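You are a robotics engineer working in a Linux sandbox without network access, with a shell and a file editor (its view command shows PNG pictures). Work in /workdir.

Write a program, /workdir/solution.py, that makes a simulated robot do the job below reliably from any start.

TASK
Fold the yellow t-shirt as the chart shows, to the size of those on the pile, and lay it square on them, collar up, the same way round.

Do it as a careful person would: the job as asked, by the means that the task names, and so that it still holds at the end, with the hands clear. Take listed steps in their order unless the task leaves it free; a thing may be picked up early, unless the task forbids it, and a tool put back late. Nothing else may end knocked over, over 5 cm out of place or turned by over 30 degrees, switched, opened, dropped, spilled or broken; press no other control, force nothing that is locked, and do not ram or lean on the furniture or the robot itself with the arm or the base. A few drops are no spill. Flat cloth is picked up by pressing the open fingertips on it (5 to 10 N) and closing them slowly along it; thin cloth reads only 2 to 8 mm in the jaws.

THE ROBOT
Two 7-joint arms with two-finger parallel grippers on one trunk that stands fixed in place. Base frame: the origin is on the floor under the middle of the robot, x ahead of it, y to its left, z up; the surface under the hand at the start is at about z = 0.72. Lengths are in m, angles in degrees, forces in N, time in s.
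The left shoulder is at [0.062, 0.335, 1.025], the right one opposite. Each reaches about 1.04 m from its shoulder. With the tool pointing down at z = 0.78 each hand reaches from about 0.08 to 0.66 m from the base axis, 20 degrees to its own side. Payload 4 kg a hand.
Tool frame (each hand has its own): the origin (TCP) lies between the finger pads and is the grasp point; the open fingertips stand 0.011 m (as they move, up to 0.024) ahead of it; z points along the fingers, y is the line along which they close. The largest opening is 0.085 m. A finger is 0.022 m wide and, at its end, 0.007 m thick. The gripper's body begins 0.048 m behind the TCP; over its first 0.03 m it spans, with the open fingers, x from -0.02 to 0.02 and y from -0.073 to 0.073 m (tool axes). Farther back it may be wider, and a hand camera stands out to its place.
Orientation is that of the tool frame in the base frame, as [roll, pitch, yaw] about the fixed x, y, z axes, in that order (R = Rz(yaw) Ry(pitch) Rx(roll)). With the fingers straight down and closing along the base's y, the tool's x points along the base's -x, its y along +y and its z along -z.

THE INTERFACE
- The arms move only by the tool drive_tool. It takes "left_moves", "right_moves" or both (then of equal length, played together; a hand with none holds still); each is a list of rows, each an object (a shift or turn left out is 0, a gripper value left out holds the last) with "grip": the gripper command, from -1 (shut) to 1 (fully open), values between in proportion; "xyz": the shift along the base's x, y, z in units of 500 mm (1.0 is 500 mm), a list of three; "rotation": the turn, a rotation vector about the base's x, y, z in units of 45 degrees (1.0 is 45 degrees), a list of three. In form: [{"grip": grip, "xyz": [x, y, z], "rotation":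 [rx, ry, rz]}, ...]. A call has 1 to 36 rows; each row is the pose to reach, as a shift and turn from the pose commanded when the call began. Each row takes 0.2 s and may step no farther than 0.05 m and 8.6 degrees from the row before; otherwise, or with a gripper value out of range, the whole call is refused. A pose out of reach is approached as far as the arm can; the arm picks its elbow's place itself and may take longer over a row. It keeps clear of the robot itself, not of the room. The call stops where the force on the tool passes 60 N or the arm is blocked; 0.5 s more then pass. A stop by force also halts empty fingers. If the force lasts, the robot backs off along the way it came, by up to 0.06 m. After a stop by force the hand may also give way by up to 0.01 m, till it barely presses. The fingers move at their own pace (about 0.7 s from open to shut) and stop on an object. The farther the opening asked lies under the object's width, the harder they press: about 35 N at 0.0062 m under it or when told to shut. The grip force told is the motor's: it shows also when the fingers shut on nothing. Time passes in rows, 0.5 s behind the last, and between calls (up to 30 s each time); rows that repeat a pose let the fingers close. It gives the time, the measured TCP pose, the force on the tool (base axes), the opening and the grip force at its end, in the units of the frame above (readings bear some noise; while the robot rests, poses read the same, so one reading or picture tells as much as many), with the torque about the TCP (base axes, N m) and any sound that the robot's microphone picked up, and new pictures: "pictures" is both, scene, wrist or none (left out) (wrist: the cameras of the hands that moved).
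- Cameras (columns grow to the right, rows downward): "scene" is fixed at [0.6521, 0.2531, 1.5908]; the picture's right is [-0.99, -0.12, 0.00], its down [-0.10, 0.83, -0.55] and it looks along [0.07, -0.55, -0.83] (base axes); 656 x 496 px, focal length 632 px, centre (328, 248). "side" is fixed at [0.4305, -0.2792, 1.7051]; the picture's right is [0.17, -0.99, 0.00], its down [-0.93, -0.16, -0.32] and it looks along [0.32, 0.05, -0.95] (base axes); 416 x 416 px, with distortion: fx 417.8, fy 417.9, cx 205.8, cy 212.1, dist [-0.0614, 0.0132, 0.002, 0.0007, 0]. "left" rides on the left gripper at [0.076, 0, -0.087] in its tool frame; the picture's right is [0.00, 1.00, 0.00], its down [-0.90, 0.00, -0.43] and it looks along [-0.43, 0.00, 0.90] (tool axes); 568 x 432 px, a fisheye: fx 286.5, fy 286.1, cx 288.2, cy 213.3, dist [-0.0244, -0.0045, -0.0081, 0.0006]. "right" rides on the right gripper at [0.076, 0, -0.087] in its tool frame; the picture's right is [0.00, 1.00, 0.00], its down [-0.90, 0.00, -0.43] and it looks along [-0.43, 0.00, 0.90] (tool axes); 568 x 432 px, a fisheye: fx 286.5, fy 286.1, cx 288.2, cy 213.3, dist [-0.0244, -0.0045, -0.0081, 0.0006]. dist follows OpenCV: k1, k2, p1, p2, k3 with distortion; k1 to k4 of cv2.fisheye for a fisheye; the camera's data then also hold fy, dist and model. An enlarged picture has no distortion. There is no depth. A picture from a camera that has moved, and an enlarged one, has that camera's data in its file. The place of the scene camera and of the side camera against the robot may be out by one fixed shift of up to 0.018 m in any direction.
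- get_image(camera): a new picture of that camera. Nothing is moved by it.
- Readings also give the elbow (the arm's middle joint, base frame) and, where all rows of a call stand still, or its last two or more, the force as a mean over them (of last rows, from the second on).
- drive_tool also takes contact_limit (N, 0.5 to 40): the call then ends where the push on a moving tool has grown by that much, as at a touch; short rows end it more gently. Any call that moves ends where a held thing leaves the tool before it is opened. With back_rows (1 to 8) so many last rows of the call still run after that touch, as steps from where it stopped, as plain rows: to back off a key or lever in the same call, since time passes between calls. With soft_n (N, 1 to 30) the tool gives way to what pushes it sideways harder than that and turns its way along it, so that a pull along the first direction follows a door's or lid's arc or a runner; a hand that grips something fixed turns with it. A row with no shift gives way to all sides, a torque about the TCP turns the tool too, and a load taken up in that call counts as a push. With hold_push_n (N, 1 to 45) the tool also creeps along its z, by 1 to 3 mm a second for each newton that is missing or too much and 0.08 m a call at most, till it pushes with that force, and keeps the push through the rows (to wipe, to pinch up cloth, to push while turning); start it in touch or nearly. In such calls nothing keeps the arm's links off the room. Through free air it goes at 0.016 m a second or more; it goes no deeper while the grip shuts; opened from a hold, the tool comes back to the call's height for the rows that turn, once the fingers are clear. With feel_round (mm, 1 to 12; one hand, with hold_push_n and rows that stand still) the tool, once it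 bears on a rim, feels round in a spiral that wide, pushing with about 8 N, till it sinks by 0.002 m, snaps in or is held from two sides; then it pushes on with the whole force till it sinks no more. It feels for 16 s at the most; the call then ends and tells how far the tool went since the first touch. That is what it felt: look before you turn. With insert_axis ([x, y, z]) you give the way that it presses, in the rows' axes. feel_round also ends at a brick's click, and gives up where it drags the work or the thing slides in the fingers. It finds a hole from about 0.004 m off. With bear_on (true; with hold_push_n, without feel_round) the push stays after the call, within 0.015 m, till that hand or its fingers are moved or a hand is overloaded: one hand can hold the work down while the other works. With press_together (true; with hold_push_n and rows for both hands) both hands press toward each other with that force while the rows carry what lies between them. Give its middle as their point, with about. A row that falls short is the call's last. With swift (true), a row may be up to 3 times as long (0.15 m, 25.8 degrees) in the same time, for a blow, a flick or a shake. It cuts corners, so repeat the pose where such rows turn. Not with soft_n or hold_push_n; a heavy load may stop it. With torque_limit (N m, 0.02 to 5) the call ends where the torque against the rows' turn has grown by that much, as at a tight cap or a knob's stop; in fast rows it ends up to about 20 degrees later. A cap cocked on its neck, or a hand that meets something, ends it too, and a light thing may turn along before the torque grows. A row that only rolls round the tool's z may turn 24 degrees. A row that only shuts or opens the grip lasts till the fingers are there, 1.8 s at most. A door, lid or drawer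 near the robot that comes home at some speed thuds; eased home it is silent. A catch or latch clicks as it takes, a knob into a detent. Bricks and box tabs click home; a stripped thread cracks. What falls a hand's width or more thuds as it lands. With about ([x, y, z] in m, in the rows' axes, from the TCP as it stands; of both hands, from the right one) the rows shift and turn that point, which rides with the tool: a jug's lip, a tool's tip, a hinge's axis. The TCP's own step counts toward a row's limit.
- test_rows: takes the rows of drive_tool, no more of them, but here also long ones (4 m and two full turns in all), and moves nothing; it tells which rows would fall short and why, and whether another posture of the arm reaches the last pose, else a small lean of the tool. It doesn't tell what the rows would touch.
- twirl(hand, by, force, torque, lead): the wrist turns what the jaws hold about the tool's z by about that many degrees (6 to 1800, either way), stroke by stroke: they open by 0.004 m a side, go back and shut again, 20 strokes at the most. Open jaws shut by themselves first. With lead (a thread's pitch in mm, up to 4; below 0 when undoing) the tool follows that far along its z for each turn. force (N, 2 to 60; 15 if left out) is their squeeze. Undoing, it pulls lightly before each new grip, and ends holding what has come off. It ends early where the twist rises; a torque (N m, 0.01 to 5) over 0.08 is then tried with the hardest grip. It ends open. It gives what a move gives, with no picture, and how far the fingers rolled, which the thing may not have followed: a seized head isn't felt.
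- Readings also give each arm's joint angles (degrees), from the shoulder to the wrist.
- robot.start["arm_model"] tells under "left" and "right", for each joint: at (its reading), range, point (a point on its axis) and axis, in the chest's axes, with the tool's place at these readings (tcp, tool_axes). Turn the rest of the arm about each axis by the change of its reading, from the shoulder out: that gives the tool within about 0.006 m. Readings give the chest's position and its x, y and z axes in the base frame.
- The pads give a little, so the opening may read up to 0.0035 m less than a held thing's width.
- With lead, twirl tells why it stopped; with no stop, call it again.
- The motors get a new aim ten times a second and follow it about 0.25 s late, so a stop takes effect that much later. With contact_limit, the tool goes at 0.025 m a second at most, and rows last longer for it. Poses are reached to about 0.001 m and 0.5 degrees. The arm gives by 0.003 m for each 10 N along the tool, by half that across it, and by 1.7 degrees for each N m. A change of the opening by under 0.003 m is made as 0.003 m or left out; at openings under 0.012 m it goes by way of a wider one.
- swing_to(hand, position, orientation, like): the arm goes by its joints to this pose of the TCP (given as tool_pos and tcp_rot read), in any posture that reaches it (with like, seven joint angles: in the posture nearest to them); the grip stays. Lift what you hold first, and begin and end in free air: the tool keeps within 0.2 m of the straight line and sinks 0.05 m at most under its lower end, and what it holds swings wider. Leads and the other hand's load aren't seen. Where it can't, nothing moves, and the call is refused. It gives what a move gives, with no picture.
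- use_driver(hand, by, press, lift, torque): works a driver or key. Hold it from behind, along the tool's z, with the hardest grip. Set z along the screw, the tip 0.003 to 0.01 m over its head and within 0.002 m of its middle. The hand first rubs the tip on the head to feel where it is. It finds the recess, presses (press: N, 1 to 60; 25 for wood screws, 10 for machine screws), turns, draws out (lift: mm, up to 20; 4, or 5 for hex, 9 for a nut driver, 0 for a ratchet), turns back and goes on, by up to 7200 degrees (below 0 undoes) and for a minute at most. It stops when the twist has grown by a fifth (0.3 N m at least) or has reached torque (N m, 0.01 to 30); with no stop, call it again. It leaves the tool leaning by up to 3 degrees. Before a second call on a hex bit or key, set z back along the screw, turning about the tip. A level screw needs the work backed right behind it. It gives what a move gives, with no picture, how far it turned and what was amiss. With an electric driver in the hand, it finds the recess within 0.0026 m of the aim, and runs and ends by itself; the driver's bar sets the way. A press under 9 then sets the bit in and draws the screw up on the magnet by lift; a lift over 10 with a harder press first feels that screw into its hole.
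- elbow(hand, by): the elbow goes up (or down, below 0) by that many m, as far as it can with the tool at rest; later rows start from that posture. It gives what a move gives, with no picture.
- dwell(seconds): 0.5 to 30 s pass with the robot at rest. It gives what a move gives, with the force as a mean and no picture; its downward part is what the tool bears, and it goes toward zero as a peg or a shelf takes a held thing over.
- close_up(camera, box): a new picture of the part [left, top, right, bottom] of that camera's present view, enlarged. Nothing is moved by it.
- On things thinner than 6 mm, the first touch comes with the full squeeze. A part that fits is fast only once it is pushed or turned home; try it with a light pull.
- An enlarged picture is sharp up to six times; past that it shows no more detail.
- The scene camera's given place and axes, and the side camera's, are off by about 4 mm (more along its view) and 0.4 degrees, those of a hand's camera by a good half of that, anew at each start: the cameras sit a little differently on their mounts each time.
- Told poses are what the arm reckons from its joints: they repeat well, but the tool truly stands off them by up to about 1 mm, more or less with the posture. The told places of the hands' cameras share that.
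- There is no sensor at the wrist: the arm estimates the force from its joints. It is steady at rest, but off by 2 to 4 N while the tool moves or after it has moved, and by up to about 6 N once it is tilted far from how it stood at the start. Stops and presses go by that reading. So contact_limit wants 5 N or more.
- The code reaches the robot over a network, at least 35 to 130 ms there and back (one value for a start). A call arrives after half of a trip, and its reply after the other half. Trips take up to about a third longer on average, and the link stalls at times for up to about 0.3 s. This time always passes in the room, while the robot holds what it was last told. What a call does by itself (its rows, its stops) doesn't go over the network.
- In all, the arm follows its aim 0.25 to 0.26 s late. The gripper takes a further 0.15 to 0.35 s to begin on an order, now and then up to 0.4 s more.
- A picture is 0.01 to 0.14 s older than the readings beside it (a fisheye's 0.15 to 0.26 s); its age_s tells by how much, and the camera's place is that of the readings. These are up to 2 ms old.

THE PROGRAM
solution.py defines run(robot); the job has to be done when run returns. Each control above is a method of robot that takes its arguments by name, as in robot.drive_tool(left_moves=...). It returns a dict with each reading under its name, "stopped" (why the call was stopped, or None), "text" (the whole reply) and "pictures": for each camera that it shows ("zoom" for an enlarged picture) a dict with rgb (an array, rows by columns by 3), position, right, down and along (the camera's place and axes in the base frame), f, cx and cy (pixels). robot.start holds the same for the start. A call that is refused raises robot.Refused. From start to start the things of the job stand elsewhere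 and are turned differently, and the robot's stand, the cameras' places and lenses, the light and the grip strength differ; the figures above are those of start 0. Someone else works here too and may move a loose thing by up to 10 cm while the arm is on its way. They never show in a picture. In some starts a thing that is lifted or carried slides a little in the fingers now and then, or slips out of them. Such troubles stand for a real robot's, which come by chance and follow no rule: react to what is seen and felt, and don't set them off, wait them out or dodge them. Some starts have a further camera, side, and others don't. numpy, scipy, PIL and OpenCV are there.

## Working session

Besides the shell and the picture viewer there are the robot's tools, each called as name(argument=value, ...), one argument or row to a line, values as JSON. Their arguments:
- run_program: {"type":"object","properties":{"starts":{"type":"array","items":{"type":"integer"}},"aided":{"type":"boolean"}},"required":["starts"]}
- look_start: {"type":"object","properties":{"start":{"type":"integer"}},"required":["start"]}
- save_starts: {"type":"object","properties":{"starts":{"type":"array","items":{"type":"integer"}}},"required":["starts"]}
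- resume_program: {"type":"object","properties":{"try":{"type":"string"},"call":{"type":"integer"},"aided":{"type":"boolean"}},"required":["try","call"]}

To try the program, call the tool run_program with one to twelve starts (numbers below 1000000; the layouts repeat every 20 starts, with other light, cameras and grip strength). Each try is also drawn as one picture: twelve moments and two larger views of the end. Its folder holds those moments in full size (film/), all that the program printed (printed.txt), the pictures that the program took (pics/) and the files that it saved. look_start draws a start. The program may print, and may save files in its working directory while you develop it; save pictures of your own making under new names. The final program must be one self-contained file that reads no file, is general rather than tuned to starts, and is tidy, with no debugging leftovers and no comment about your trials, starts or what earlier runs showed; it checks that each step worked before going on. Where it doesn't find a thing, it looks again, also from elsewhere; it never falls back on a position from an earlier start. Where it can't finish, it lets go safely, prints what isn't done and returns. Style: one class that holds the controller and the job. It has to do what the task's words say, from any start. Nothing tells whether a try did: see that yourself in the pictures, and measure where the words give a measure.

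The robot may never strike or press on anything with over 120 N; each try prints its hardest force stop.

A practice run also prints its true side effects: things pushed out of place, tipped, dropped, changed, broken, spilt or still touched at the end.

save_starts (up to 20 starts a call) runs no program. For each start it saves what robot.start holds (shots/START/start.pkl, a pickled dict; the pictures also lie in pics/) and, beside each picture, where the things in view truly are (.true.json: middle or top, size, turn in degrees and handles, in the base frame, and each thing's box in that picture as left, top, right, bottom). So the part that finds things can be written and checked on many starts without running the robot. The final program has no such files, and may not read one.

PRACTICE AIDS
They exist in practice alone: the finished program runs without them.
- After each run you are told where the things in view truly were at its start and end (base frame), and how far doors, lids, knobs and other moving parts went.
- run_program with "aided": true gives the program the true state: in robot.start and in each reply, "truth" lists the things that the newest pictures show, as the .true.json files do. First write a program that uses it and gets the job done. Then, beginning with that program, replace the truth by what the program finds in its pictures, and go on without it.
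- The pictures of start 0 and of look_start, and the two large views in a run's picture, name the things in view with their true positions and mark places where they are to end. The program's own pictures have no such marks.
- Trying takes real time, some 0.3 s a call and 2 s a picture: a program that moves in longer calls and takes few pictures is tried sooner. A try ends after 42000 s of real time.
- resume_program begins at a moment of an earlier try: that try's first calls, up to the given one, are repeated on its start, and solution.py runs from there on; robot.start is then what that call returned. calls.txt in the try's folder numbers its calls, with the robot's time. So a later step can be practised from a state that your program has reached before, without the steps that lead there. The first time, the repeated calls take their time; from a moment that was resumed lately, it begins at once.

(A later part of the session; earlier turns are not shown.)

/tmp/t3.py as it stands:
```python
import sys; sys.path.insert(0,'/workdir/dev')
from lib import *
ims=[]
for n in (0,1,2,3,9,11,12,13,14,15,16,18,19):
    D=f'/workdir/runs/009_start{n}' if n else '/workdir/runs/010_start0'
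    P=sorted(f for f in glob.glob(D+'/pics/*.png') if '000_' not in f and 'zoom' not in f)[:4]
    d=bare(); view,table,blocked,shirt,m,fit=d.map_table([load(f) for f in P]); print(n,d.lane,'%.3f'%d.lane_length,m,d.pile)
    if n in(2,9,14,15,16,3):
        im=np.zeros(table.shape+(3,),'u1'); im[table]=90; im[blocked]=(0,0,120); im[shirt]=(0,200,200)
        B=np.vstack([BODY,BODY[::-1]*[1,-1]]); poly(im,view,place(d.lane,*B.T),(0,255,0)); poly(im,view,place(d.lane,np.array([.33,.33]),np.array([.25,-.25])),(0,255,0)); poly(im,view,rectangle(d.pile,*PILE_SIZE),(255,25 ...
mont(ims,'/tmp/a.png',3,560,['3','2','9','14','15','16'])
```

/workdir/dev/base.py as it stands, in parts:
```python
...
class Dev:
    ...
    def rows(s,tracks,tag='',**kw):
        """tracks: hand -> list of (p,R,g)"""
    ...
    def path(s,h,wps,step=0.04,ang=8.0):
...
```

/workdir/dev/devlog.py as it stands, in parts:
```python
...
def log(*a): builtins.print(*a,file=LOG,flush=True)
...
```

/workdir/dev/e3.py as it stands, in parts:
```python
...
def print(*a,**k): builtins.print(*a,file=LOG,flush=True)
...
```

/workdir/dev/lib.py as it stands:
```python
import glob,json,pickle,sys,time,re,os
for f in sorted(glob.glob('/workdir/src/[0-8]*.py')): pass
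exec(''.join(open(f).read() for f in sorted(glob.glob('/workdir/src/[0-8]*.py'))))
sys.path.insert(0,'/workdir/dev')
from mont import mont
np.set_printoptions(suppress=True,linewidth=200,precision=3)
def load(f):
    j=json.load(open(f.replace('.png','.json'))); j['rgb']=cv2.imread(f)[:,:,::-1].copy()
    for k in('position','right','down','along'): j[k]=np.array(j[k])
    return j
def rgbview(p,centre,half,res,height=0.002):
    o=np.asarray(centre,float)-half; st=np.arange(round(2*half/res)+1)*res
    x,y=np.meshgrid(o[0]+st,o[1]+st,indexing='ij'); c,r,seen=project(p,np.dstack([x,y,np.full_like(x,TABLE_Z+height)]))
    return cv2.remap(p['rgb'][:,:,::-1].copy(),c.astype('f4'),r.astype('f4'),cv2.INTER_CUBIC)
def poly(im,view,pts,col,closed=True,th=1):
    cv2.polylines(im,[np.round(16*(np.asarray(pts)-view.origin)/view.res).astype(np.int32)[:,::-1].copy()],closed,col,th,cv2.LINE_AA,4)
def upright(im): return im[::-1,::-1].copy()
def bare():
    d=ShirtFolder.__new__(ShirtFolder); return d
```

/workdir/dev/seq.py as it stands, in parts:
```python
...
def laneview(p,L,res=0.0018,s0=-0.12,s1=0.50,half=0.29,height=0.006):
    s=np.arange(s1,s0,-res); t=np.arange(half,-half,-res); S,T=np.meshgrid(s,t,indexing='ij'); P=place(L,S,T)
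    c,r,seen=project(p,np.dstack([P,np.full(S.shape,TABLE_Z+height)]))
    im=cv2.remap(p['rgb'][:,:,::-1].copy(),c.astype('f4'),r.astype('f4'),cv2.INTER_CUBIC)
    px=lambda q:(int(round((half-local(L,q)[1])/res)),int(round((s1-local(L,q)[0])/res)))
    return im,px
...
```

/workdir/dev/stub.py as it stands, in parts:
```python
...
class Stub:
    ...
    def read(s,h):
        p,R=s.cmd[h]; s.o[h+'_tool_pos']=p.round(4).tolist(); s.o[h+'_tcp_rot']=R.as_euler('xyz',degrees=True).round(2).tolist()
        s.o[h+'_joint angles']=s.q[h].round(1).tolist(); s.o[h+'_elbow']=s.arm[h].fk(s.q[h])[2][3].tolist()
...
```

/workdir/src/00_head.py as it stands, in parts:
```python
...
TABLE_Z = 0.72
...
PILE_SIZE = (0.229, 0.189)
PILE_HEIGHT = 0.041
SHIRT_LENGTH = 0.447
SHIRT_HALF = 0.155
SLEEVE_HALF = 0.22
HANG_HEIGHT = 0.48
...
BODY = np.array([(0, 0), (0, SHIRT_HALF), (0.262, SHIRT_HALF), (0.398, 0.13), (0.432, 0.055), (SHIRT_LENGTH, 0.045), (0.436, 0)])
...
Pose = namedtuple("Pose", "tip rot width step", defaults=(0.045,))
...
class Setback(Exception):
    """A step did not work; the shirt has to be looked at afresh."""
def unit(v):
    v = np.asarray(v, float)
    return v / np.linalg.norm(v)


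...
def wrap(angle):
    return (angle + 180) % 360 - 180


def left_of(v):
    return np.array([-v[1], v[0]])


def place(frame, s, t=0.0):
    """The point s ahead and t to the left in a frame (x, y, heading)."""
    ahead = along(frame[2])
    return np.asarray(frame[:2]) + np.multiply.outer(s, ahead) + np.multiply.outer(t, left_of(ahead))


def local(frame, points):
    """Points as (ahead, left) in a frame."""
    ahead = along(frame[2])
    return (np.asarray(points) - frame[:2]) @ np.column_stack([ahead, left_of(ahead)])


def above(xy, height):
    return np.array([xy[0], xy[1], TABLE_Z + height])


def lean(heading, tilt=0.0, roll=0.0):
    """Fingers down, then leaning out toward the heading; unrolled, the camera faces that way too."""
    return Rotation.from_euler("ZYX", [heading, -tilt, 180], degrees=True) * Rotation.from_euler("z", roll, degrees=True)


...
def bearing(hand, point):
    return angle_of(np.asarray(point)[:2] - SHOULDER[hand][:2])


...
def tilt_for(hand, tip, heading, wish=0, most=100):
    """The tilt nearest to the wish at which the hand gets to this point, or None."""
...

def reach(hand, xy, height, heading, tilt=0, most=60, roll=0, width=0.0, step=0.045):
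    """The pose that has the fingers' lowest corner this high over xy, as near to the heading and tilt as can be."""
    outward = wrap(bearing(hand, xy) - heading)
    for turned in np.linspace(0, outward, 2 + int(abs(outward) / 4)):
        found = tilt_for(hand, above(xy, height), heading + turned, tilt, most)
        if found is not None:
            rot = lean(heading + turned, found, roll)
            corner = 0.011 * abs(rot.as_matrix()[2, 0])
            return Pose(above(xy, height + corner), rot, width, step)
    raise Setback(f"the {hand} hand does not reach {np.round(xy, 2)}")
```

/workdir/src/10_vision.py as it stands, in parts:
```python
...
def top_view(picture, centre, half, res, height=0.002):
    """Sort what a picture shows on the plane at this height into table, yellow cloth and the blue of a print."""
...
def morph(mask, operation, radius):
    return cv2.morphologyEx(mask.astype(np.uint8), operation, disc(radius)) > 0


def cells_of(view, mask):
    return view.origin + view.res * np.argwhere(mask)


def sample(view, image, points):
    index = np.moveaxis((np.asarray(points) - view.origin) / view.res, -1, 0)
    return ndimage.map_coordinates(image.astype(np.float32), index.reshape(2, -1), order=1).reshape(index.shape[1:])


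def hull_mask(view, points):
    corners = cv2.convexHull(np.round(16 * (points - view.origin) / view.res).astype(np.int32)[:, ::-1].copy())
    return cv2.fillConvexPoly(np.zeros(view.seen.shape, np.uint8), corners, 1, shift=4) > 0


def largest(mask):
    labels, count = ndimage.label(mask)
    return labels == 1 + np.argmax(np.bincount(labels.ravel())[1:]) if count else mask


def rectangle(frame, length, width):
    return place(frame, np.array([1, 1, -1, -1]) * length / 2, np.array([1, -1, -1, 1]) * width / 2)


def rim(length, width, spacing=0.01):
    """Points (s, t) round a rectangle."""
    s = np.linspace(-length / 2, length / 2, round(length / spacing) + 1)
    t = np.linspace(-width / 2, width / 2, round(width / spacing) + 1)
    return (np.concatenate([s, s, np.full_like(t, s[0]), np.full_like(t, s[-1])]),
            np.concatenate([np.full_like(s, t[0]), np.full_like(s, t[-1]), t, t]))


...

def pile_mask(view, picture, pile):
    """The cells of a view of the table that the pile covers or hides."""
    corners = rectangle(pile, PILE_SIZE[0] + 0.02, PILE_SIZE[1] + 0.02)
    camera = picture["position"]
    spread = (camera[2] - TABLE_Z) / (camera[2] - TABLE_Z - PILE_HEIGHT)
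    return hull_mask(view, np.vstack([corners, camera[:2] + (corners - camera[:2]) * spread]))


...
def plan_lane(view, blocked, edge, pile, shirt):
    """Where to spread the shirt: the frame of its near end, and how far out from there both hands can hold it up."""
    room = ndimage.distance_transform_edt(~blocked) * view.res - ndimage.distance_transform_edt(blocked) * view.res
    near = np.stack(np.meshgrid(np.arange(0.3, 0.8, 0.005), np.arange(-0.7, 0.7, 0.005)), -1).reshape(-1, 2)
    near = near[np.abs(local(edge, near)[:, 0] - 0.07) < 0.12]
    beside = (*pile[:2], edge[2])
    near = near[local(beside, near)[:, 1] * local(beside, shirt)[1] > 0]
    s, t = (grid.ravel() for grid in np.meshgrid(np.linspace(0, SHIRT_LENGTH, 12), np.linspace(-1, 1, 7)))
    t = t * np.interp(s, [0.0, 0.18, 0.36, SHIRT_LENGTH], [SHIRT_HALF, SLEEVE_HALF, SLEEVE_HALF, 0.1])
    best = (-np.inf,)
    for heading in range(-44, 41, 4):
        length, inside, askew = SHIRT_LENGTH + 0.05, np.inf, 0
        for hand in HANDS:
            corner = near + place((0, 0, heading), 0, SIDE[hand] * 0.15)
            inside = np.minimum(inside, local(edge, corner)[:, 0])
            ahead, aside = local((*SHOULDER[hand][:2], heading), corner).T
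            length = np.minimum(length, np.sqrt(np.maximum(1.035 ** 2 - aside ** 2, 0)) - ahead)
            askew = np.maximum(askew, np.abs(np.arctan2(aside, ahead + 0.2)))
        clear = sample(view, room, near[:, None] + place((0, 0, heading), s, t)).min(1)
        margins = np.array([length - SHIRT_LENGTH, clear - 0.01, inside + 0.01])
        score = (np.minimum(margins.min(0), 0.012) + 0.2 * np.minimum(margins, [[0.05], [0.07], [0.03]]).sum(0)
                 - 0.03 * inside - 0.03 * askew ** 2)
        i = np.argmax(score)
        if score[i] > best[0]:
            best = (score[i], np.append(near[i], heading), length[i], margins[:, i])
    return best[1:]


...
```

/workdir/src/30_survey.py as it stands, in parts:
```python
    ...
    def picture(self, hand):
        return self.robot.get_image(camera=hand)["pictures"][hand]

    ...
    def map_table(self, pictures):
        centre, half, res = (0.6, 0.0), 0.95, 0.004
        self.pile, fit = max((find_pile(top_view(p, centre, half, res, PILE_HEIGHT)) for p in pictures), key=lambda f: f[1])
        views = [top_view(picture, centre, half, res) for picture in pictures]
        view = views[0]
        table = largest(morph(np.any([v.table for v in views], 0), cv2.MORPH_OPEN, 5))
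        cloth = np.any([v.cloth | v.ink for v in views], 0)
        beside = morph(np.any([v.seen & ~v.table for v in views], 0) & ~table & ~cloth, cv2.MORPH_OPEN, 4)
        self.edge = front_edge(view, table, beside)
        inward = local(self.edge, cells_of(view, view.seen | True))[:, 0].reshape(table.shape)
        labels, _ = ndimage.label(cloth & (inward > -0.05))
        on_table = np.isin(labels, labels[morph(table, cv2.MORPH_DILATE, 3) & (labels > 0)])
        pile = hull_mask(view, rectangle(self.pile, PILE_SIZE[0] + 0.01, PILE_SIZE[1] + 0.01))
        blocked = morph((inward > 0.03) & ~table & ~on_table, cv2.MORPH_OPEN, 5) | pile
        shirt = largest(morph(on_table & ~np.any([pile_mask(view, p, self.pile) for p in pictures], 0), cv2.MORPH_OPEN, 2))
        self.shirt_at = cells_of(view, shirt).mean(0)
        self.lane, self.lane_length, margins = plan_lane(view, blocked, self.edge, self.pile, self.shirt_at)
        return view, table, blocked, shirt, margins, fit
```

View /tmp/a.png

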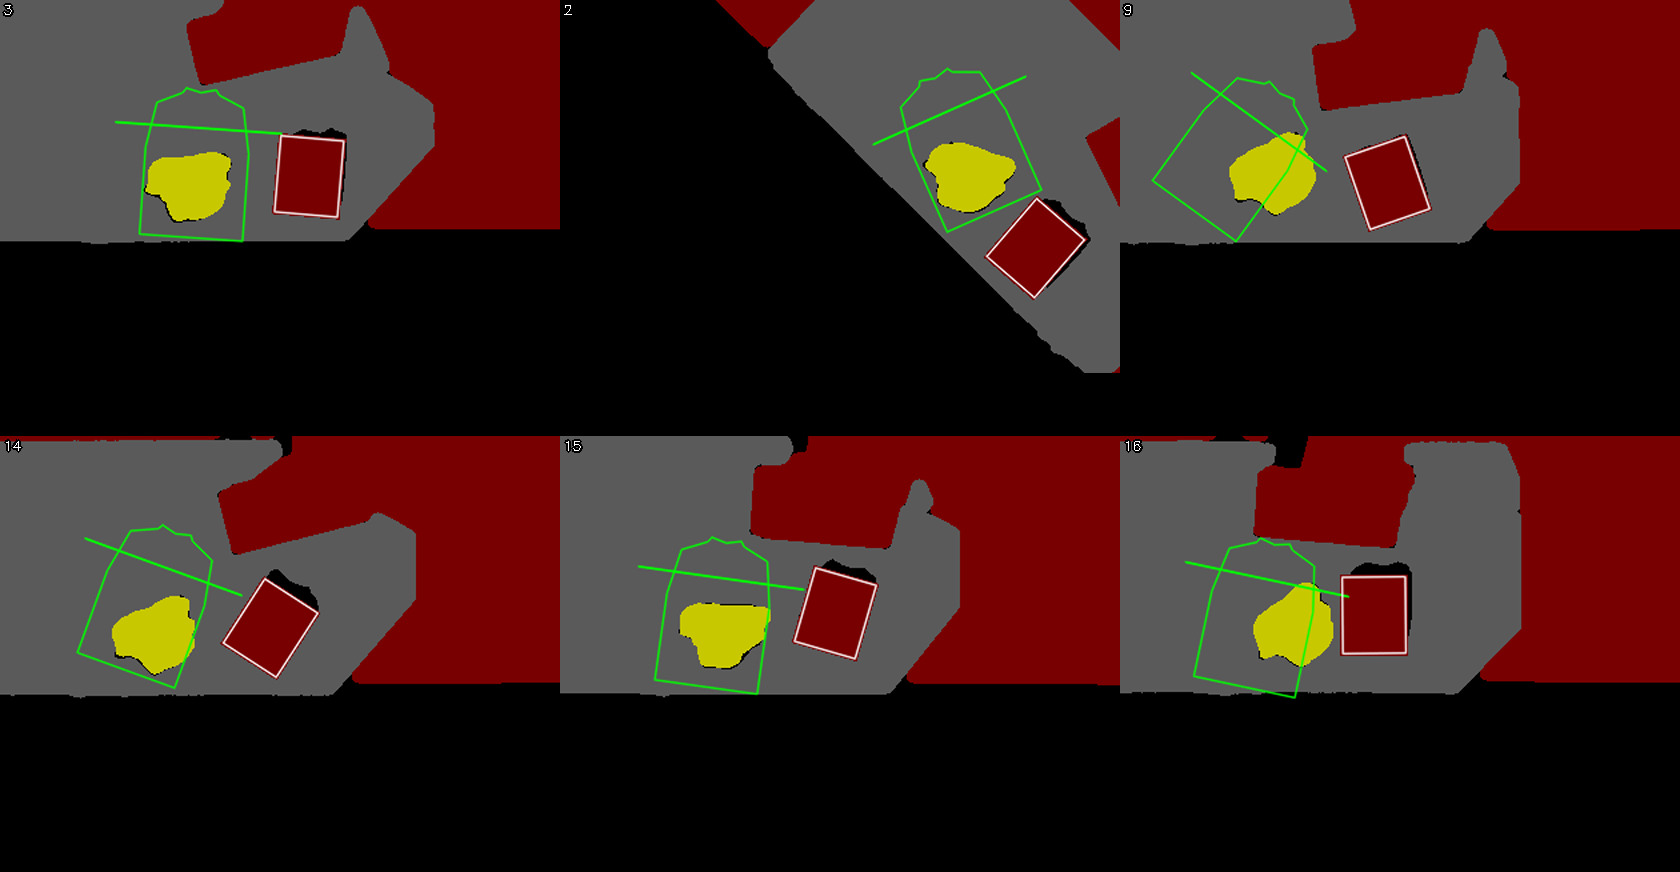

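```bash
cd /workdir && python3 - <<'EOF'
p='src/00_head.py'; s=open(p).read()
a=s.index("def reach(")
s=s[:a]+'''def resting(xy, height, rot, width, step=0.045):
    """The pose that has the fingers' lowest corner this high, and their middle over xy."""
    drop = np.abs(rot.as_matrix()[2, :2]) @ [0.011, width / 2 + 0.007]
    return Pose(above(xy, height + drop), rot, width, step)


def reach(hand, xy, height, heading, tilt=0, most=60, roll=0, width=0.0, step=0.045):
    """A pose over xy within the arm's reach, as near to the heading and the tilt as can be."""
    outward = wrap(bearing(hand, xy) - heading)
    for turned in np.linspace(0, outward, 2 + int(abs(outward) / 4)):
        found = tilt_for(hand, above(xy, height), heading + turned, tilt, most)
        if found is not None:
            return resting(xy, height, lean(heading + turned, found, roll + (turned if roll else 0)), width, step)
    raise Setback(f"the {hand} hand does not reach {np.round(xy, 2)}")


def gripper_points(pose):
    """Points on the outside of a gripper with its camera."""
    back = np.arange(0, 0.15, 0.012)
    half = np.interp(back, [0, 0.04, 0.065, 0.10, 0.15], [pose.width / 2 + 0.007, pose.width / 2 + 0.025, 0.072, 0.072, 0.045])
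    thick = np.interp(back, [0.05, 0.07, 0.10, 0.12], [0.012, 0.022, 0.022, 0.045])
    points = [np.column_stack([x * thick, y * half, -back]) for x in (-1, 1) for y in (-1, -0.5, 0, 0.5, 1)]
    return pose.tip + pose.rot.apply(np.vstack([*points, [(0.10, y, -0.10) for y in (-0.03, 0, 0.03)]]))
'''
open(p,'w').write(s)

p='src/10_vision.py'; s=open(p).read()
a=s.index("def rim("); b=s.index("def pile_mask(")
s=s[:a]+'''def pile_outline(frame, camera, margin):
    """Points round the pile as the camera sees it, its near sides included, on the plane of its top."""
    steps = np.linspace(-1, 1, 21)
    points = []
    for normal in np.array([(1, 0), (0, 1), (-1, 0), (0, -1)]):
        edge = place(frame, *((normal + np.outer(steps, left_of(normal))) * (np.array(PILE_SIZE) / 2 + margin)).T)
        outward = place((0, 0, frame[2]), *normal)
        foot = (camera[:2] - edge) * PILE_HEIGHT / (camera[2] - TABLE_Z)
        points.append(edge + foot * (foot @ outward > 0)[:, None])
    return np.vstack(points)


def find_pile(picture, centre, half, res):
    """The frame (middle, heading of the collar) of the filled, printed rectangle of the pile's size, and its fit."""
    view = top_view(picture, centre, half, res, PILE_HEIGHT)
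    solid = ndimage.binary_fill_holes(view.cloth | view.ink)
    blurred = cv2.GaussianBlur(solid.astype(np.float32), (0, 0), 0.006 / res)

    def fit(frame):
        inside, outside = (sample(view, blurred, pile_outline(frame, picture["position"], m)).mean() for m in (-0.008, 0.010))
        return inside - outside

    best = (None, 0.0)
    prints, count = ndimage.label(morph(view.ink & morph(solid, cv2.MORPH_ERODE, 0.02 / res), cv2.MORPH_DILATE, 0.012 / res))
    for label in range(1, count + 1):
        spot = cells_of(view, prints == label).mean(0)
        guess = max((np.append(place((*spot, heading), s, t), heading) for heading in range(-180, 180, 10)
                     for s in (0.025, 0.045) for t in (-0.02, 0.0)), key=fit)
        frame = best_frame(lambda frame: -fit(frame), guess)
        if fit(frame) > best[1]:
            best = (frame, fit(frame))
    return best


'''+s[b:]
s=s.replace("def pile_outline(",'''def best_frame(cost, guess):
    simplex = guess + np.vstack([np.zeros(3), np.diag([0.01, 0.01, 5])])
    return optimize.minimize(cost, guess, method="Nelder-Mead", options={"initial_simplex": simplex, "xatol": 1e-3, "fatol": 1e-4}).x


def pile_outline(''',1)
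s=s.replace("length, inside, askew = SHIRT_LENGTH + 0.05, np.inf, 0","length, inside, farthest, askew = SHIRT_LENGTH + 0.05, np.inf, 0, 0")
s=s.replace("""            askew = np.maximum""","""            farthest = np.maximum(farthest, np.hypot(ahead + 0.25, aside))
            askew = np.maximum""")
s=s.replace("inside + 0.01])","inside + 0.01, 0.96 - farthest])").replace("[[0.05], [0.07], [0.03]]","[[0.05], [0.06], [0.03], [0.10]]")
s+='''

def outermost(points, s, side):
    """How far to this side points (s, t) reach at this station."""
    near = np.abs(points[:, 0] - s) < 0.006
    return (side * points[near, 1]).max() if near.any() else 0.0


def fit_shirt(view, mask, heading):
    """The frame (middle of the hem, heading of the collar) of a spread shirt, and how far its outline is off."""
    distance = (ndimage.distance_transform_edt(~mask) - ndimage.distance_transform_edt(mask)) * view.res
    sides, across = np.linspace(0.05, 0.22, 9), np.linspace(-0.12, 0.12, 17)
    s = np.concatenate([sides, sides, np.interp(np.abs(across), BODY[:2:-1, 1], BODY[:2:-1, 0])])
    t = np.concatenate([np.full(9, SHIRT_HALF), np.full(9, -SHIRT_HALF), across])

    def offsets(frame):
        return sample(view, distance, place(frame, s, t))

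    def cost(frame):
        return np.log1p((offsets(frame) / 0.006) ** 2).mean()

    points = cells_of(view, mask)
    guesses = []
    for turned in heading + np.arange(-40, 41, 5):
        frame = (*points.mean(0), turned)
        guesses.append(np.append(place(frame, local(frame, points)[:, 0].max() - SHIRT_LENGTH), turned))
    frame = best_frame(cost, min(guesses, key=cost))
    return frame, offsets(frame)
'''
open(p,'w').write(s)
p='src/30_survey.py'; s=open(p).read()
s=s.replace("find_pile(top_view(p, centre, half, res, PILE_HEIGHT))","find_pile(p, centre, half, res)")
open(p,'w').write(s)
EOF
sed -i 's/if n in(2,9,14,15,16,3)/if n in(2,3,9,14,15,16)/' /tmp/t3.py; python3 /tmp/t3.py
cat > /tmp/t4.py <<'EOF'
import sys; sys.path.insert(0,'/workdir/dev')
from seq import *
for n in (0,2,11,14,1,12,18,19):
    D=f'/workdir/runs/010_start{n}'; L,notes=pickle.load(open(D+'/notes.pkl','rb')); pile=np.array(eval(open(D+'/log.txt').read().split('PILE ')[1].split(' ')[0]))
    F=sorted(f for f in glob.glob(D+'/pics/*.png') if '000_' not in f and 'zoom' not in f)[5:]
    for i,f in enumerate(F):
        p=load(f); v=top_view(p,place(L,0.2),0.45,0.002,0.004); m=ndimage.binary_fill_holes(largest(morph((v.cloth|v.ink)&~pile_mask(v,p,pile),cv2.MORPH_OPEN,2)))
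        ink=(v.ink&morph(m,cv2.MORPH_ERODE,3)).sum()
        if ink>20: continue
        fr,o=fit_shirt(v,m,L[2]); P=local(fr,cells_of(v,m)); print(n,i,notes[i][0],local(L,fr[:2]),'%.0f'%(fr[2]-L[2]),'rms L%.1f R%.1f T%.1f'%tuple(1000*np.sqrt(np.mean(x**2)) for x in(o[:9],o[9:18],o[18:])),'mean side %.1f'%(1000*o[:18].mean()),'hem %.3f slv %.3f %.3f'%(P[:,0].min(),P[:,1].max(),P[:,1].min()))
EOF
python3 /tmp/t4.py
```

```text
0 [0.51 0.04 4.  ] 0.497 [0.05  0.076 0.031 0.211] [  0.677  -0.436 -16.617]
1 [ 0.575 -0.285 12.   ] 0.495 [0.048 0.067 0.018 0.121] [  0.388  -0.508 -28.708]
2 [ 0.535  0.315 -4.   ] 0.462 [0.015 0.007 0.007 0.101] [ 0.7   -0.036 -5.388]
3 [ 0.615 -0.39  24.   ] 0.459 [0.012 0.014 0.014 0.092] [  0.505  -0.557 -36.984]
9 [ 0.515  0.445 -8.   ] 0.437 [-0.01  -0.02  -0.019  0.057] [ 0.676  0.082 16.777]
11 [0.5   0.315 0.   ] 0.469 [0.022 0.059 0.029 0.111] [ 0.693 -0.106 17.905]
12 [0.535 0.265 0.   ] 0.459 [0.012 0.06  0.014 0.109] [ 0.701 -0.122 -8.909]
13 [ 0.58 -0.27 12.  ] 0.494 [0.047 0.038 0.015 0.124] [  0.45   -0.486 -57.405]
14 [  0.545   0.49  -20.   ] 0.497 [0.05  0.013 0.03  0.066] [  0.672   0.07  -27.544]
15 [  0.505   0.455 -12.   ] 0.481 [0.034 0.01  0.007 0.078] [  0.705   0.062 -14.509]
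16 [ 0.485  0.48  -8.   ] 0.444 [-0.003 -0.003 -0.007  0.056] [ 0.712  0.112 -0.352]
18 [0.5  0.32 0.  ] 0.466 [0.019 0.057 0.029 0.108] [ 0.713 -0.088 12.59 ]
19 [0.49 0.28 0.  ] 0.497 [0.05  0.055 0.016 0.139] [ 0.629 -0.153  4.321]
0 1 F45 [-0.128 -0.006] 4 rms L24.9 R7.2 T5.1 mean side 14.2 hem 0.042 slv 0.186 -0.172
0 2 F30 [-0.192 -0.038] -5 rms L44.9 R55.9 T9.6 mean side 41.5 hem 0.121 slv 0.197 -0.140
0 3 F45 [-0.157  0.031] -7 rms L27.4 R24.3 T3.3 mean side 15.5 hem 0.108 slv 0.204 -0.202
0 4 D30 [-0.163  0.029] -7 rms L28.8 R25.5 T3.4 mean side 17.1 hem 0.109 slv 0.198 -0.202
0 5 D30 [-0.162  0.031] -7 rms L28.1 R26.1 T3.4 mean side 17.6 hem 0.109 slv 0.194 -0.198
0 6 D30 [-0.161  0.031] -8 rms L27.6 R25.9 T3.3 mean side 16.7 hem 0.109 slv 0.192 -0.200
2 1 F45 [-0.135  0.031] -1 rms L49.7 R26.4 T13.5 mean side 32.1 hem 0.099 slv 0.172 -0.202
2 3 F45 [-0.099 -0.007] 8 rms L31.5 R7.0 T8.4 mean side 15.3 hem 0.066 slv 0.151 -0.190
2 4 N45 [-0.086 -0.004] 6 rms L14.6 R3.9 T9.3 mean side 6.3 hem 0.041 slv 0.155 -0.177
11 1 F45 [-0.214 -0.049] 11 rms L77.3 R54.4 T12.9 mean side 48.9 hem 0.156 slv 0.209 -0.161
11 3 F45 [-0.198 -0.035] 3 rms L73.3 R80.5 T11.0 mean side 65.8 hem 0.164 slv 0.163 -0.133
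11 4 D30 [0.007 0.049] -17 rms L38.1 R19.0 T13.8 mean side 20.7 hem -0.020 slv 0.183 -0.170
14 0 H [-0.189  0.048] -8 rms L40.3 R75.3 T13.3 mean side 44.1 hem 0.120 slv 0.167 -0.180
14 1 F45 [-0.125 -0.041] 13 rms L23.1 R41.7 T6.3 mean side 28.2 hem 0.074 slv 0.163 -0.232
14 5 F45 [-0.088  0.016] 4 rms L23.4 R15.2 T6.4 mean side 17.4 hem 0.077 slv 0.197 -0.187
14 6 N45 [-0.069  0.012] 4 rms L19.1 R7.8 T9.4 mean side 10.1 hem 0.039 slv 0.153 -0.201
1 1 F45 [-0.092 -0.002] 4 rms L21.0 R7.4 T9.7 mean side 11.3 hem 0.067 slv 0.147 -0.196
1 2 N45 [-0.13  0.  ] 2 rms L11.5 R6.7 T8.7 mean side 7.0 hem 0.064 slv 0.169 -0.168
1 4 F45 [-0.099 -0.009] 4 rms L26.5 R9.1 T8.1 mean side 13.9 hem 0.068 slv 0.167 -0.191
12 0 H [-0.176  0.049] -13 rms L31.5 R80.4 T8.3 mean side 45.0 hem 0.119 slv 0.160 -0.134
12 1 F45 [-0.085  0.062] -12 rms L51.6 R20.4 T5.7 mean side 29.2 hem 0.052 slv 0.192 -0.166
12 2 N45 [-0.072 -0.058] 14 rms L19.3 R53.7 T5.6 mean side 31.0 hem 0.060 slv 0.155 -0.196
12 3 N45 [-0.125 -0.094] 22 rms L36.3 R56.7 T6.2 mean side 36.3 hem 0.077 slv 0.161 -0.194
18 2 F45 [-0.055 -0.018] 0 rms L8.5 R9.1 T6.1 mean side 7.9 hem 0.043 slv 0.198 -0.158
18 3 N45 [-0.035  0.007] -2 rms L12.5 R4.2 T5.0 mean side 7.9 hem 0.030 slv 0.183 -0.175
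18 4 N45 [-0.029  0.008] -1 rms L5.6 R4.7 T3.8 mean side 4.6 hem 0.027 slv 0.188 -0.191
19 1 F45 [-0.099  0.082] -21 rms L55.5 R27.7 T15.6 mean side 34.6 hem 0.049 slv 0.181 -0.160
19 2 F50 [-0.161 -0.008] 7 rms L51.0 R27.0 T13.2 mean side 25.2 hem 0.113 slv 0.215 -0.196
19 3 F45 [-0.04  -0.001] 1 rms L1.7 R3.2 T3.9 mean side -0.9 hem 0.031 slv 0.204 -0.229
19 4 N45 [-0.03  -0.002] -0 rms L1.5 R4.4 T5.9 mean side -2.8 hem 0.034 slv 0.217 -0.199
```

```bash
cd /workdir && cat > /tmp/t5.py <<'EOF'
import sys; sys.path.insert(0,'/workdir/dev')
from seq import *
TP={1:(.40,-.53,-118),2:(.723,-.043,-93),3:(.521,-.565,-130),9:(.702,.081,-71),11:(.713,-.107,-71),12:(.724,-.128,-97),13:(.453,-.515,-146),14:(.703,.064,-121),15:(.733,.058,-106),16:(.738,.114,-89),18:(.736,-.094,-76),19:(.621,-.153,-87)}
ims=[]
for n,(x,y,a) in TP.items():
    D=f'/workdir/runs/009_start{n}'; F=sorted(f for f in glob.glob(D+'/pics/*.png') if '000_' not in f and 'zoom' not in f); Z=glob.glob(D+'/pics/*zoom.png')
    if len(F)<5 or not Z: continue
    T=np.array([x,y,a+90.]); p=load(F[4]); fr,fit=find_pile(p,T[:2],0.25,0.002); z=load(Z[0]); v=top_view(p,T[:2],0.2,0.001,PILE_HEIGHT)
    print(n,'cam',local(T,p['position'][:2]),'%.2f'%p['position'][2],'est',local(T,fr[:2]),'%.1f'%(fr[2]-T[2]),'%.2f'%fit,'ink',local(T,cells_of(v,v.ink&hull_mask(v,rectangle(T,.2,.16))).mean(0)))
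    im,px=laneview(z,T,0.0007,-0.15,0.15,0.13,PILE_HEIGHT); cv2.polylines(im,[np.array([px(q) for q in rectangle(T,*PILE_SIZE)])],True,(0,0,255),1); ims.append(im)
cv2.imwrite('/tmp/a.png',np.hstack(ims[:5]))
EOF
python3 /tmp/t5.py; python3 -c "
import json,glob
for t in json.load(open(glob.glob('/workdir/shots/11/pics/*scene.true.json')[0])): print(t)" 2>&1 | cut -c1-400
```

```text
1 cam [-0.105  0.013] 1.12 est [0.005 0.003] -1.7 0.43 ink [-0.049  0.016]
2 cam [-0.076 -0.033] 1.12 est [-0.018  0.004] -3.0 0.42 ink [-0.045  0.015]
3 cam [-0.109 -0.012] 1.12 est [-0.027 -0.008] 3.0 0.39 ink [-0.051  0.013]
9 cam [-0.062  0.057] 1.12 est [-0.018 -0.006] 3.5 0.38 ink [-0.044  0.016]
11 cam [-0.102 -0.001] 1.12 est [-0.019 -0.001] -2.3 0.44 ink [-0.046  0.011]
12 cam [-0.103 -0.023] 1.12 est [0.005 0.001] -2.1 0.47 ink [-0.047  0.015]
13 cam [-0.083 -0.039] 1.12 est [-0.025 -0.007] 3.3 0.40 ink [-0.05   0.014]
14 cam [-0.112 -0.016] 1.12 est [-0.025 -0.007] 3.8 0.38 ink [-0.05   0.015]
15 cam [-0.097  0.009] 1.12 est [ 0.006 -0.002] 2.5 0.42 ink [-0.046  0.015]
16 cam [-0.103  0.037] 1.12 est [-0.022  0.009] -2.9 0.38 ink [-0.047  0.016]
18 cam [-0.074 -0.005] 1.12 est [-0.018  0.   ] -1.8 0.44 ink [-0.045  0.012]
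19 cam [-0.061 -0.008] 1.12 est [0.009 0.001] -1.0 0.45 ink [-0.045  0.013]
time_s
things
```

View /tmp/a.png

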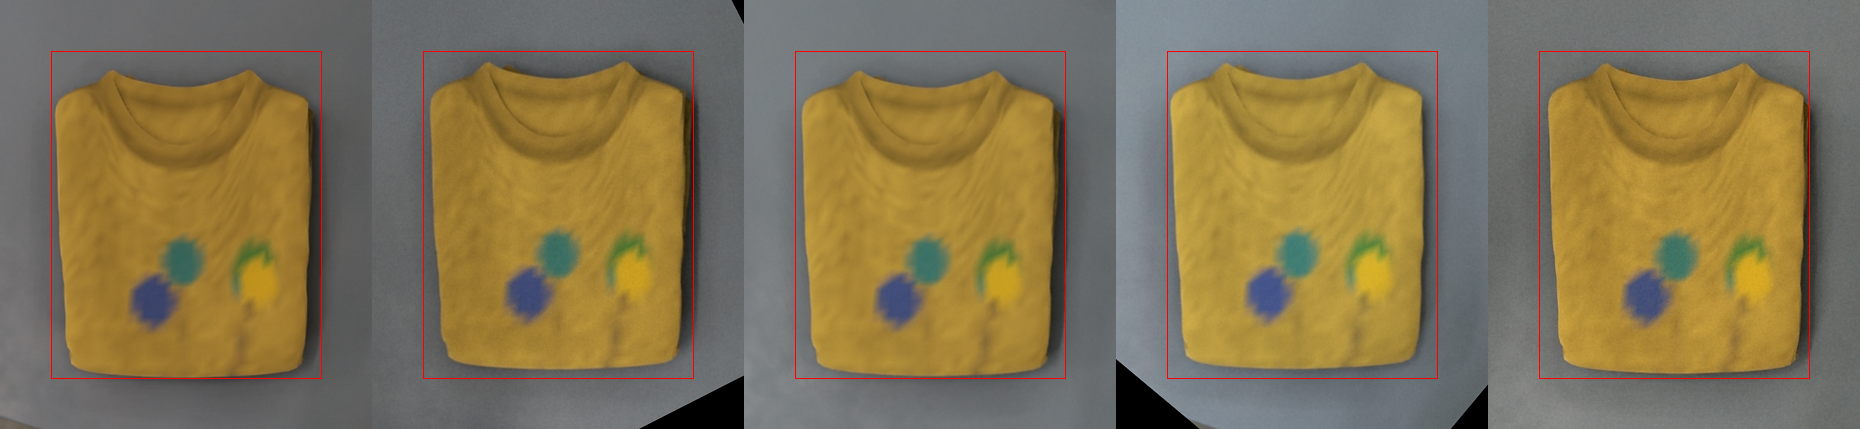

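```bash
cd /workdir && cat > /tmp/t6.py <<'EOF'
import sys; sys.path.insert(0,'/workdir/dev')
from seq import *
TP={1:(.40,-.53,-118),2:(.723,-.043,-93),9:(.702,.081,-71),11:(.713,-.107,-71),12:(.724,-.128,-97),14:(.703,.064,-121),15:(.733,.058,-106),16:(.738,.114,-89),18:(.736,-.094,-76),19:(.621,-.153,-87)}
A=[];B=[]; rows=[]
for n,(x,y,a) in TP.items():
    D=f'/workdir/runs/009_start{n}'; F=sorted(f for f in glob.glob(D+'/pics/*.png') if '000_' not in f and 'zoom' not in f); T=np.array([x,y,a+90.])
    for f in F[:6]:
        p=load(f); v=top_view(p,T[:2],0.2,0.001,PILE_HEIGHT); box=hull_mask(v,rectangle(T,.26,.22)); ink=largest(morph(v.ink&hull_mask(v,rectangle(T,.2,.16)),cv2.MORPH_CLOSE,5))
        if (box&~v.seen).any() or ink.sum()<300: continue
        c=local(T,p['position'][:2]); H=p['position'][2]-0.761; q=local(T,cells_of(v,ink).mean(0))
        P=local(T,cells_of(v,largest(ndimage.binary_fill_holes((v.cloth|v.ink)&box))))
        rows.append([*c,H,*q,P[np.abs(P[:,1])<0.02,0].min(),P[np.abs(P[:,1])<0.01,0].max(),P[np.abs(np.abs(P[:,1])-0.078)<0.003,0].max(),outermost(P,0.06,1),-outermost(P,0.06,-1),outermost(P,-0.08,1),-outermost(P,-0.08,-1)])
R=np.array(rows); print(len(R))
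for name,j,ax in(('ink s',3,0),('ink t',4,1),('near',5,0),('neck',6,0),('shoulder',7,0),('L far',8,1),('R far',9,1),('L near',10,1),('R near',11,1)):
    sl=(R[:,ax]-R[:,j])/R[:,2]; out=1 if name in('neck','shoulder','L far','L near') else -1
    for tag,k in((('all',sl<9),) if 'ink' in name else(('facing',sl*out>0),('away',sl*out<0))):
        if k.sum()>3: c=np.polyfit(sl[k],R[k,j],1); print(name,tag,k.sum(),'pos %.4f height %.4f sd %.4f'%(c[1],0.041-c[0],np.std(np.polyval(c,sl[k])-R[k,j])),'slope range %.2f %.2f'%(sl[k].min(),sl[k].max()))
EOF
python3 /tmp/t6.py; python3 -c "
import json,glob
for t in json.load(open(glob.glob('/workdir/shots/11/pics/*scene.true.json')[0]))['things']: print(t)" 2>&1 | cut -c1-300
```

```text
23
ink s all 23 pos -0.0552 height 0.0327 sd 0.0026 slope range -0.62 0.01
ink t all 23 pos 0.0229 height 0.0362 sd 0.0018 slope range -0.45 0.81
near facing 13 pos -0.1073 height 0.0105 sd 0.0025 slope range -0.48 -0.07
near away 10 pos -0.1125 height -0.0007 sd 0.0010 slope range 0.00 0.13
neck away 23 pos 0.1043 height 0.0221 sd 0.0031 slope range -0.94 -0.29
shoulder away 23 pos 0.0984 height 0.0287 sd 0.0035 slope range -0.94 -0.29
L far facing 8 pos 0.0878 height 0.0265 sd 0.0019 slope range 0.19 0.65
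L far away 15 pos 0.0929 height 0.0304 sd 0.0015 slope range -0.58 -0.05
R far away 20 pos -0.0912 height 0.0308 sd 0.0026 slope range 0.16 1.04
L near facing 8 pos 0.0805 height 0.0066 sd 0.0013 slope range 0.20 0.64
L near away 15 pos 0.0862 height 0.0317 sd 0.0017 slope range -0.57 -0.04
R near away 20 pos -0.0856 height 0.0358 sd 0.0021 slope range 0.14 1.04
{'name': 'yellow t-shirt', 'centre': [0.657, 0.228, 0.746], 'corners': [[0.675, 0.341, 0.728], [0.542, 0.247, 0.725], [0.607, 0.141, 0.751], [0.769, 0.152, 0.727]], 'top_z': 0.793, 'own_corners': [[0.676, 0.224, 0.721], [0.634, 0.276, 0.721], [0.607, 0.309, 0.725], [0.734, 0.165, 0.721]], 'lies_open
{'name': 'folded yellow t-shirt', 'centre': [0.713, -0.107, 0.751], 'size': [0.189, 0.229, 0.021], 'yaw': -71.0, 'tilt': 0, 'foot_top_z': [0.741, 0.762], 'box': [330, 322, 454, 437]}
```

```bash
cd /workdir && python3 - <<'EOF'
p='src/00_head.py'; s=open(p).read()
s=s.replace("PILE_HEIGHT = 0.041\n","""PILE_HEIGHT = 0.041
# The left half of a folded shirt's outline, as (toward the collar, to the left) from its middle.
FOLDED = np.array([(-0.112, 0), (-0.108, 0.083), (0.092, 0.093), (0.101, 0.065), (0.114, 0.048), (0.102, 0)])
""")
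open(p,'w').write(s)
p='src/10_vision.py'; s=open(p).read()
a=s.index("def pile_outline("); b=s.index("    best = (None, 0.0)")
s=s[:a]+'''def outline(half, spacing=0.008):
    """Points along the outline that has this left half, and the outward direction at each."""
    corners = np.vstack([half, half[-2::-1] * (1, -1)])
    points, normals = [], []
    for a, b in zip(corners, corners[1:]):
        count = math.ceil(np.linalg.norm(b - a) / spacing)
        points += [a + (b - a) * (k + 0.5) / count for k in range(count)]
        normals += [left_of(unit(b - a))] * count
    return np.array(points), np.array(normals)


def find_pile(picture, centre, half, res):
    """The frame (middle, heading of the collar) of the printed thing that has a folded shirt's outline, and its fit."""
    view = top_view(picture, centre, half, res, PILE_HEIGHT - 0.011)
    solid = ndimage.binary_fill_holes(view.cloth | view.ink)
    blurred = cv2.GaussianBlur(solid.astype(np.float32), (0, 0), 0.005 / res)
    points, normals = outline(FOLDED)
    camera = picture["position"]

    def fit(frame):
        edge, outward = place(frame, *points.T), place((0, 0, frame[2]), *normals.T)
        foot = (camera[:2] - edge) * 0.02 / (camera[2] - TABLE_Z)
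        edge += foot * ((foot * outward).sum(1) > 0)[:, None]
        return np.mean(sample(view, blurred, edge - 0.007 * outward) - sample(view, blurred, edge + 0.007 * outward))

'''+s[b:]
s=s.replace("for s in (0.025, 0.045) for t in (-0.02, 0.0))","for s in (0.045, 0.06) for t in (-0.02, -0.005))")
open(p,'w').write(s)
EOF
python3 /tmp/t5.py; python3 /tmp/t3.py | cut -c1-100
```

```text
1 cam [-0.105  0.013] 1.12 est [-0.004  0.001] 0.5 0.76 ink [-0.049  0.016]
2 cam [-0.076 -0.033] 1.12 est [0.001 0.001] 0.3 0.76 ink [-0.045  0.015]
3 cam [-0.109 -0.012] 1.12 est [-0.006 -0.001] 0.1 0.73 ink [-0.051  0.013]
9 cam [-0.062  0.057] 1.12 est [0.    0.001] 0.8 0.75 ink [-0.044  0.016]
11 cam [-0.102 -0.001] 1.12 est [-0.    -0.004] 0.3 0.77 ink [-0.046  0.011]
12 cam [-0.103 -0.023] 1.12 est [-0.002  0.001] -0.5 0.76 ink [-0.047  0.015]
13 cam [-0.083 -0.039] 1.12 est [-0.006 -0.   ] 0.5 0.74 ink [-0.05   0.014]
14 cam [-0.112 -0.016] 1.12 est [-0.005  0.001] 0.4 0.74 ink [-0.05   0.015]
15 cam [-0.097  0.009] 1.12 est [-0.001  0.001] -0.1 0.78 ink [-0.046  0.015]
16 cam [-0.103  0.037] 1.12 est [-0.002  0.   ] 0.6 0.74 ink [-0.047  0.016]
18 cam [-0.074 -0.005] 1.12 est [-0.    -0.002] 0.5 0.76 ink [-0.045  0.012]
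19 cam [-0.061 -0.008] 1.12 est [ 0.    -0.001] 0.7 0.77 ink [-0.045  0.013]
0 [0.51 0.04 4.  ] 0.497 [0.05  0.076 0.031 0.211] [  0.693  -0.446 -13.951]
1 [ 0.57  -0.295 12.   ] 0.497 [0.05  0.066 0.021 0.12 ] [  0.397  -0.536 -27.989]
2 [0.525 0.295 0.   ] 0.455 [0.008 0.007 0.007 0.102] [ 0.725 -0.042 -2.349]
3 [ 0.615 -0.39  24.   ] 0.459 [0.012 0.017 0.014 0.092] [  0.519  -0.564 -40.305]
9 [0.49 0.41 0.  ] 0.420 [-0.027 -0.027 -0.023  0.06 ] [ 0.702  0.084 19.715]
11 [0.495 0.31  0.   ] 0.477 [0.03  0.061 0.024 0.118] [ 0.719 -0.113 19.182]
12 [0.535 0.26  0.   ] 0.462 [0.015 0.057 0.014 0.112] [ 0.723 -0.128 -7.409]
13 [ 0.58 -0.27 12.  ] 0.494 [0.047 0.038 0.015 0.124] [  0.451  -0.517 -55.868]
14 [  0.53    0.515 -20.   ] 0.497 [0.05  0.015 0.015 0.06 ] [  0.697   0.067 -31.291]
15 [  0.515   0.475 -16.   ] 0.497 [0.05  0.008 0.007 0.078] [  0.731   0.06  -16.892]
16 [ 0.485  0.48  -8.   ] 0.444 [-0.003 -0.005 -0.007  0.056] [0.738 0.112 0.334]
18 [0.485 0.315 0.   ] 0.484 [0.037 0.057 0.014 0.123] [ 0.74  -0.097 14.513]
19 [0.49 0.28 0.  ] 0.497 [0.05  0.055 0.016 0.139] [ 0.622 -0.154  3.578]
```

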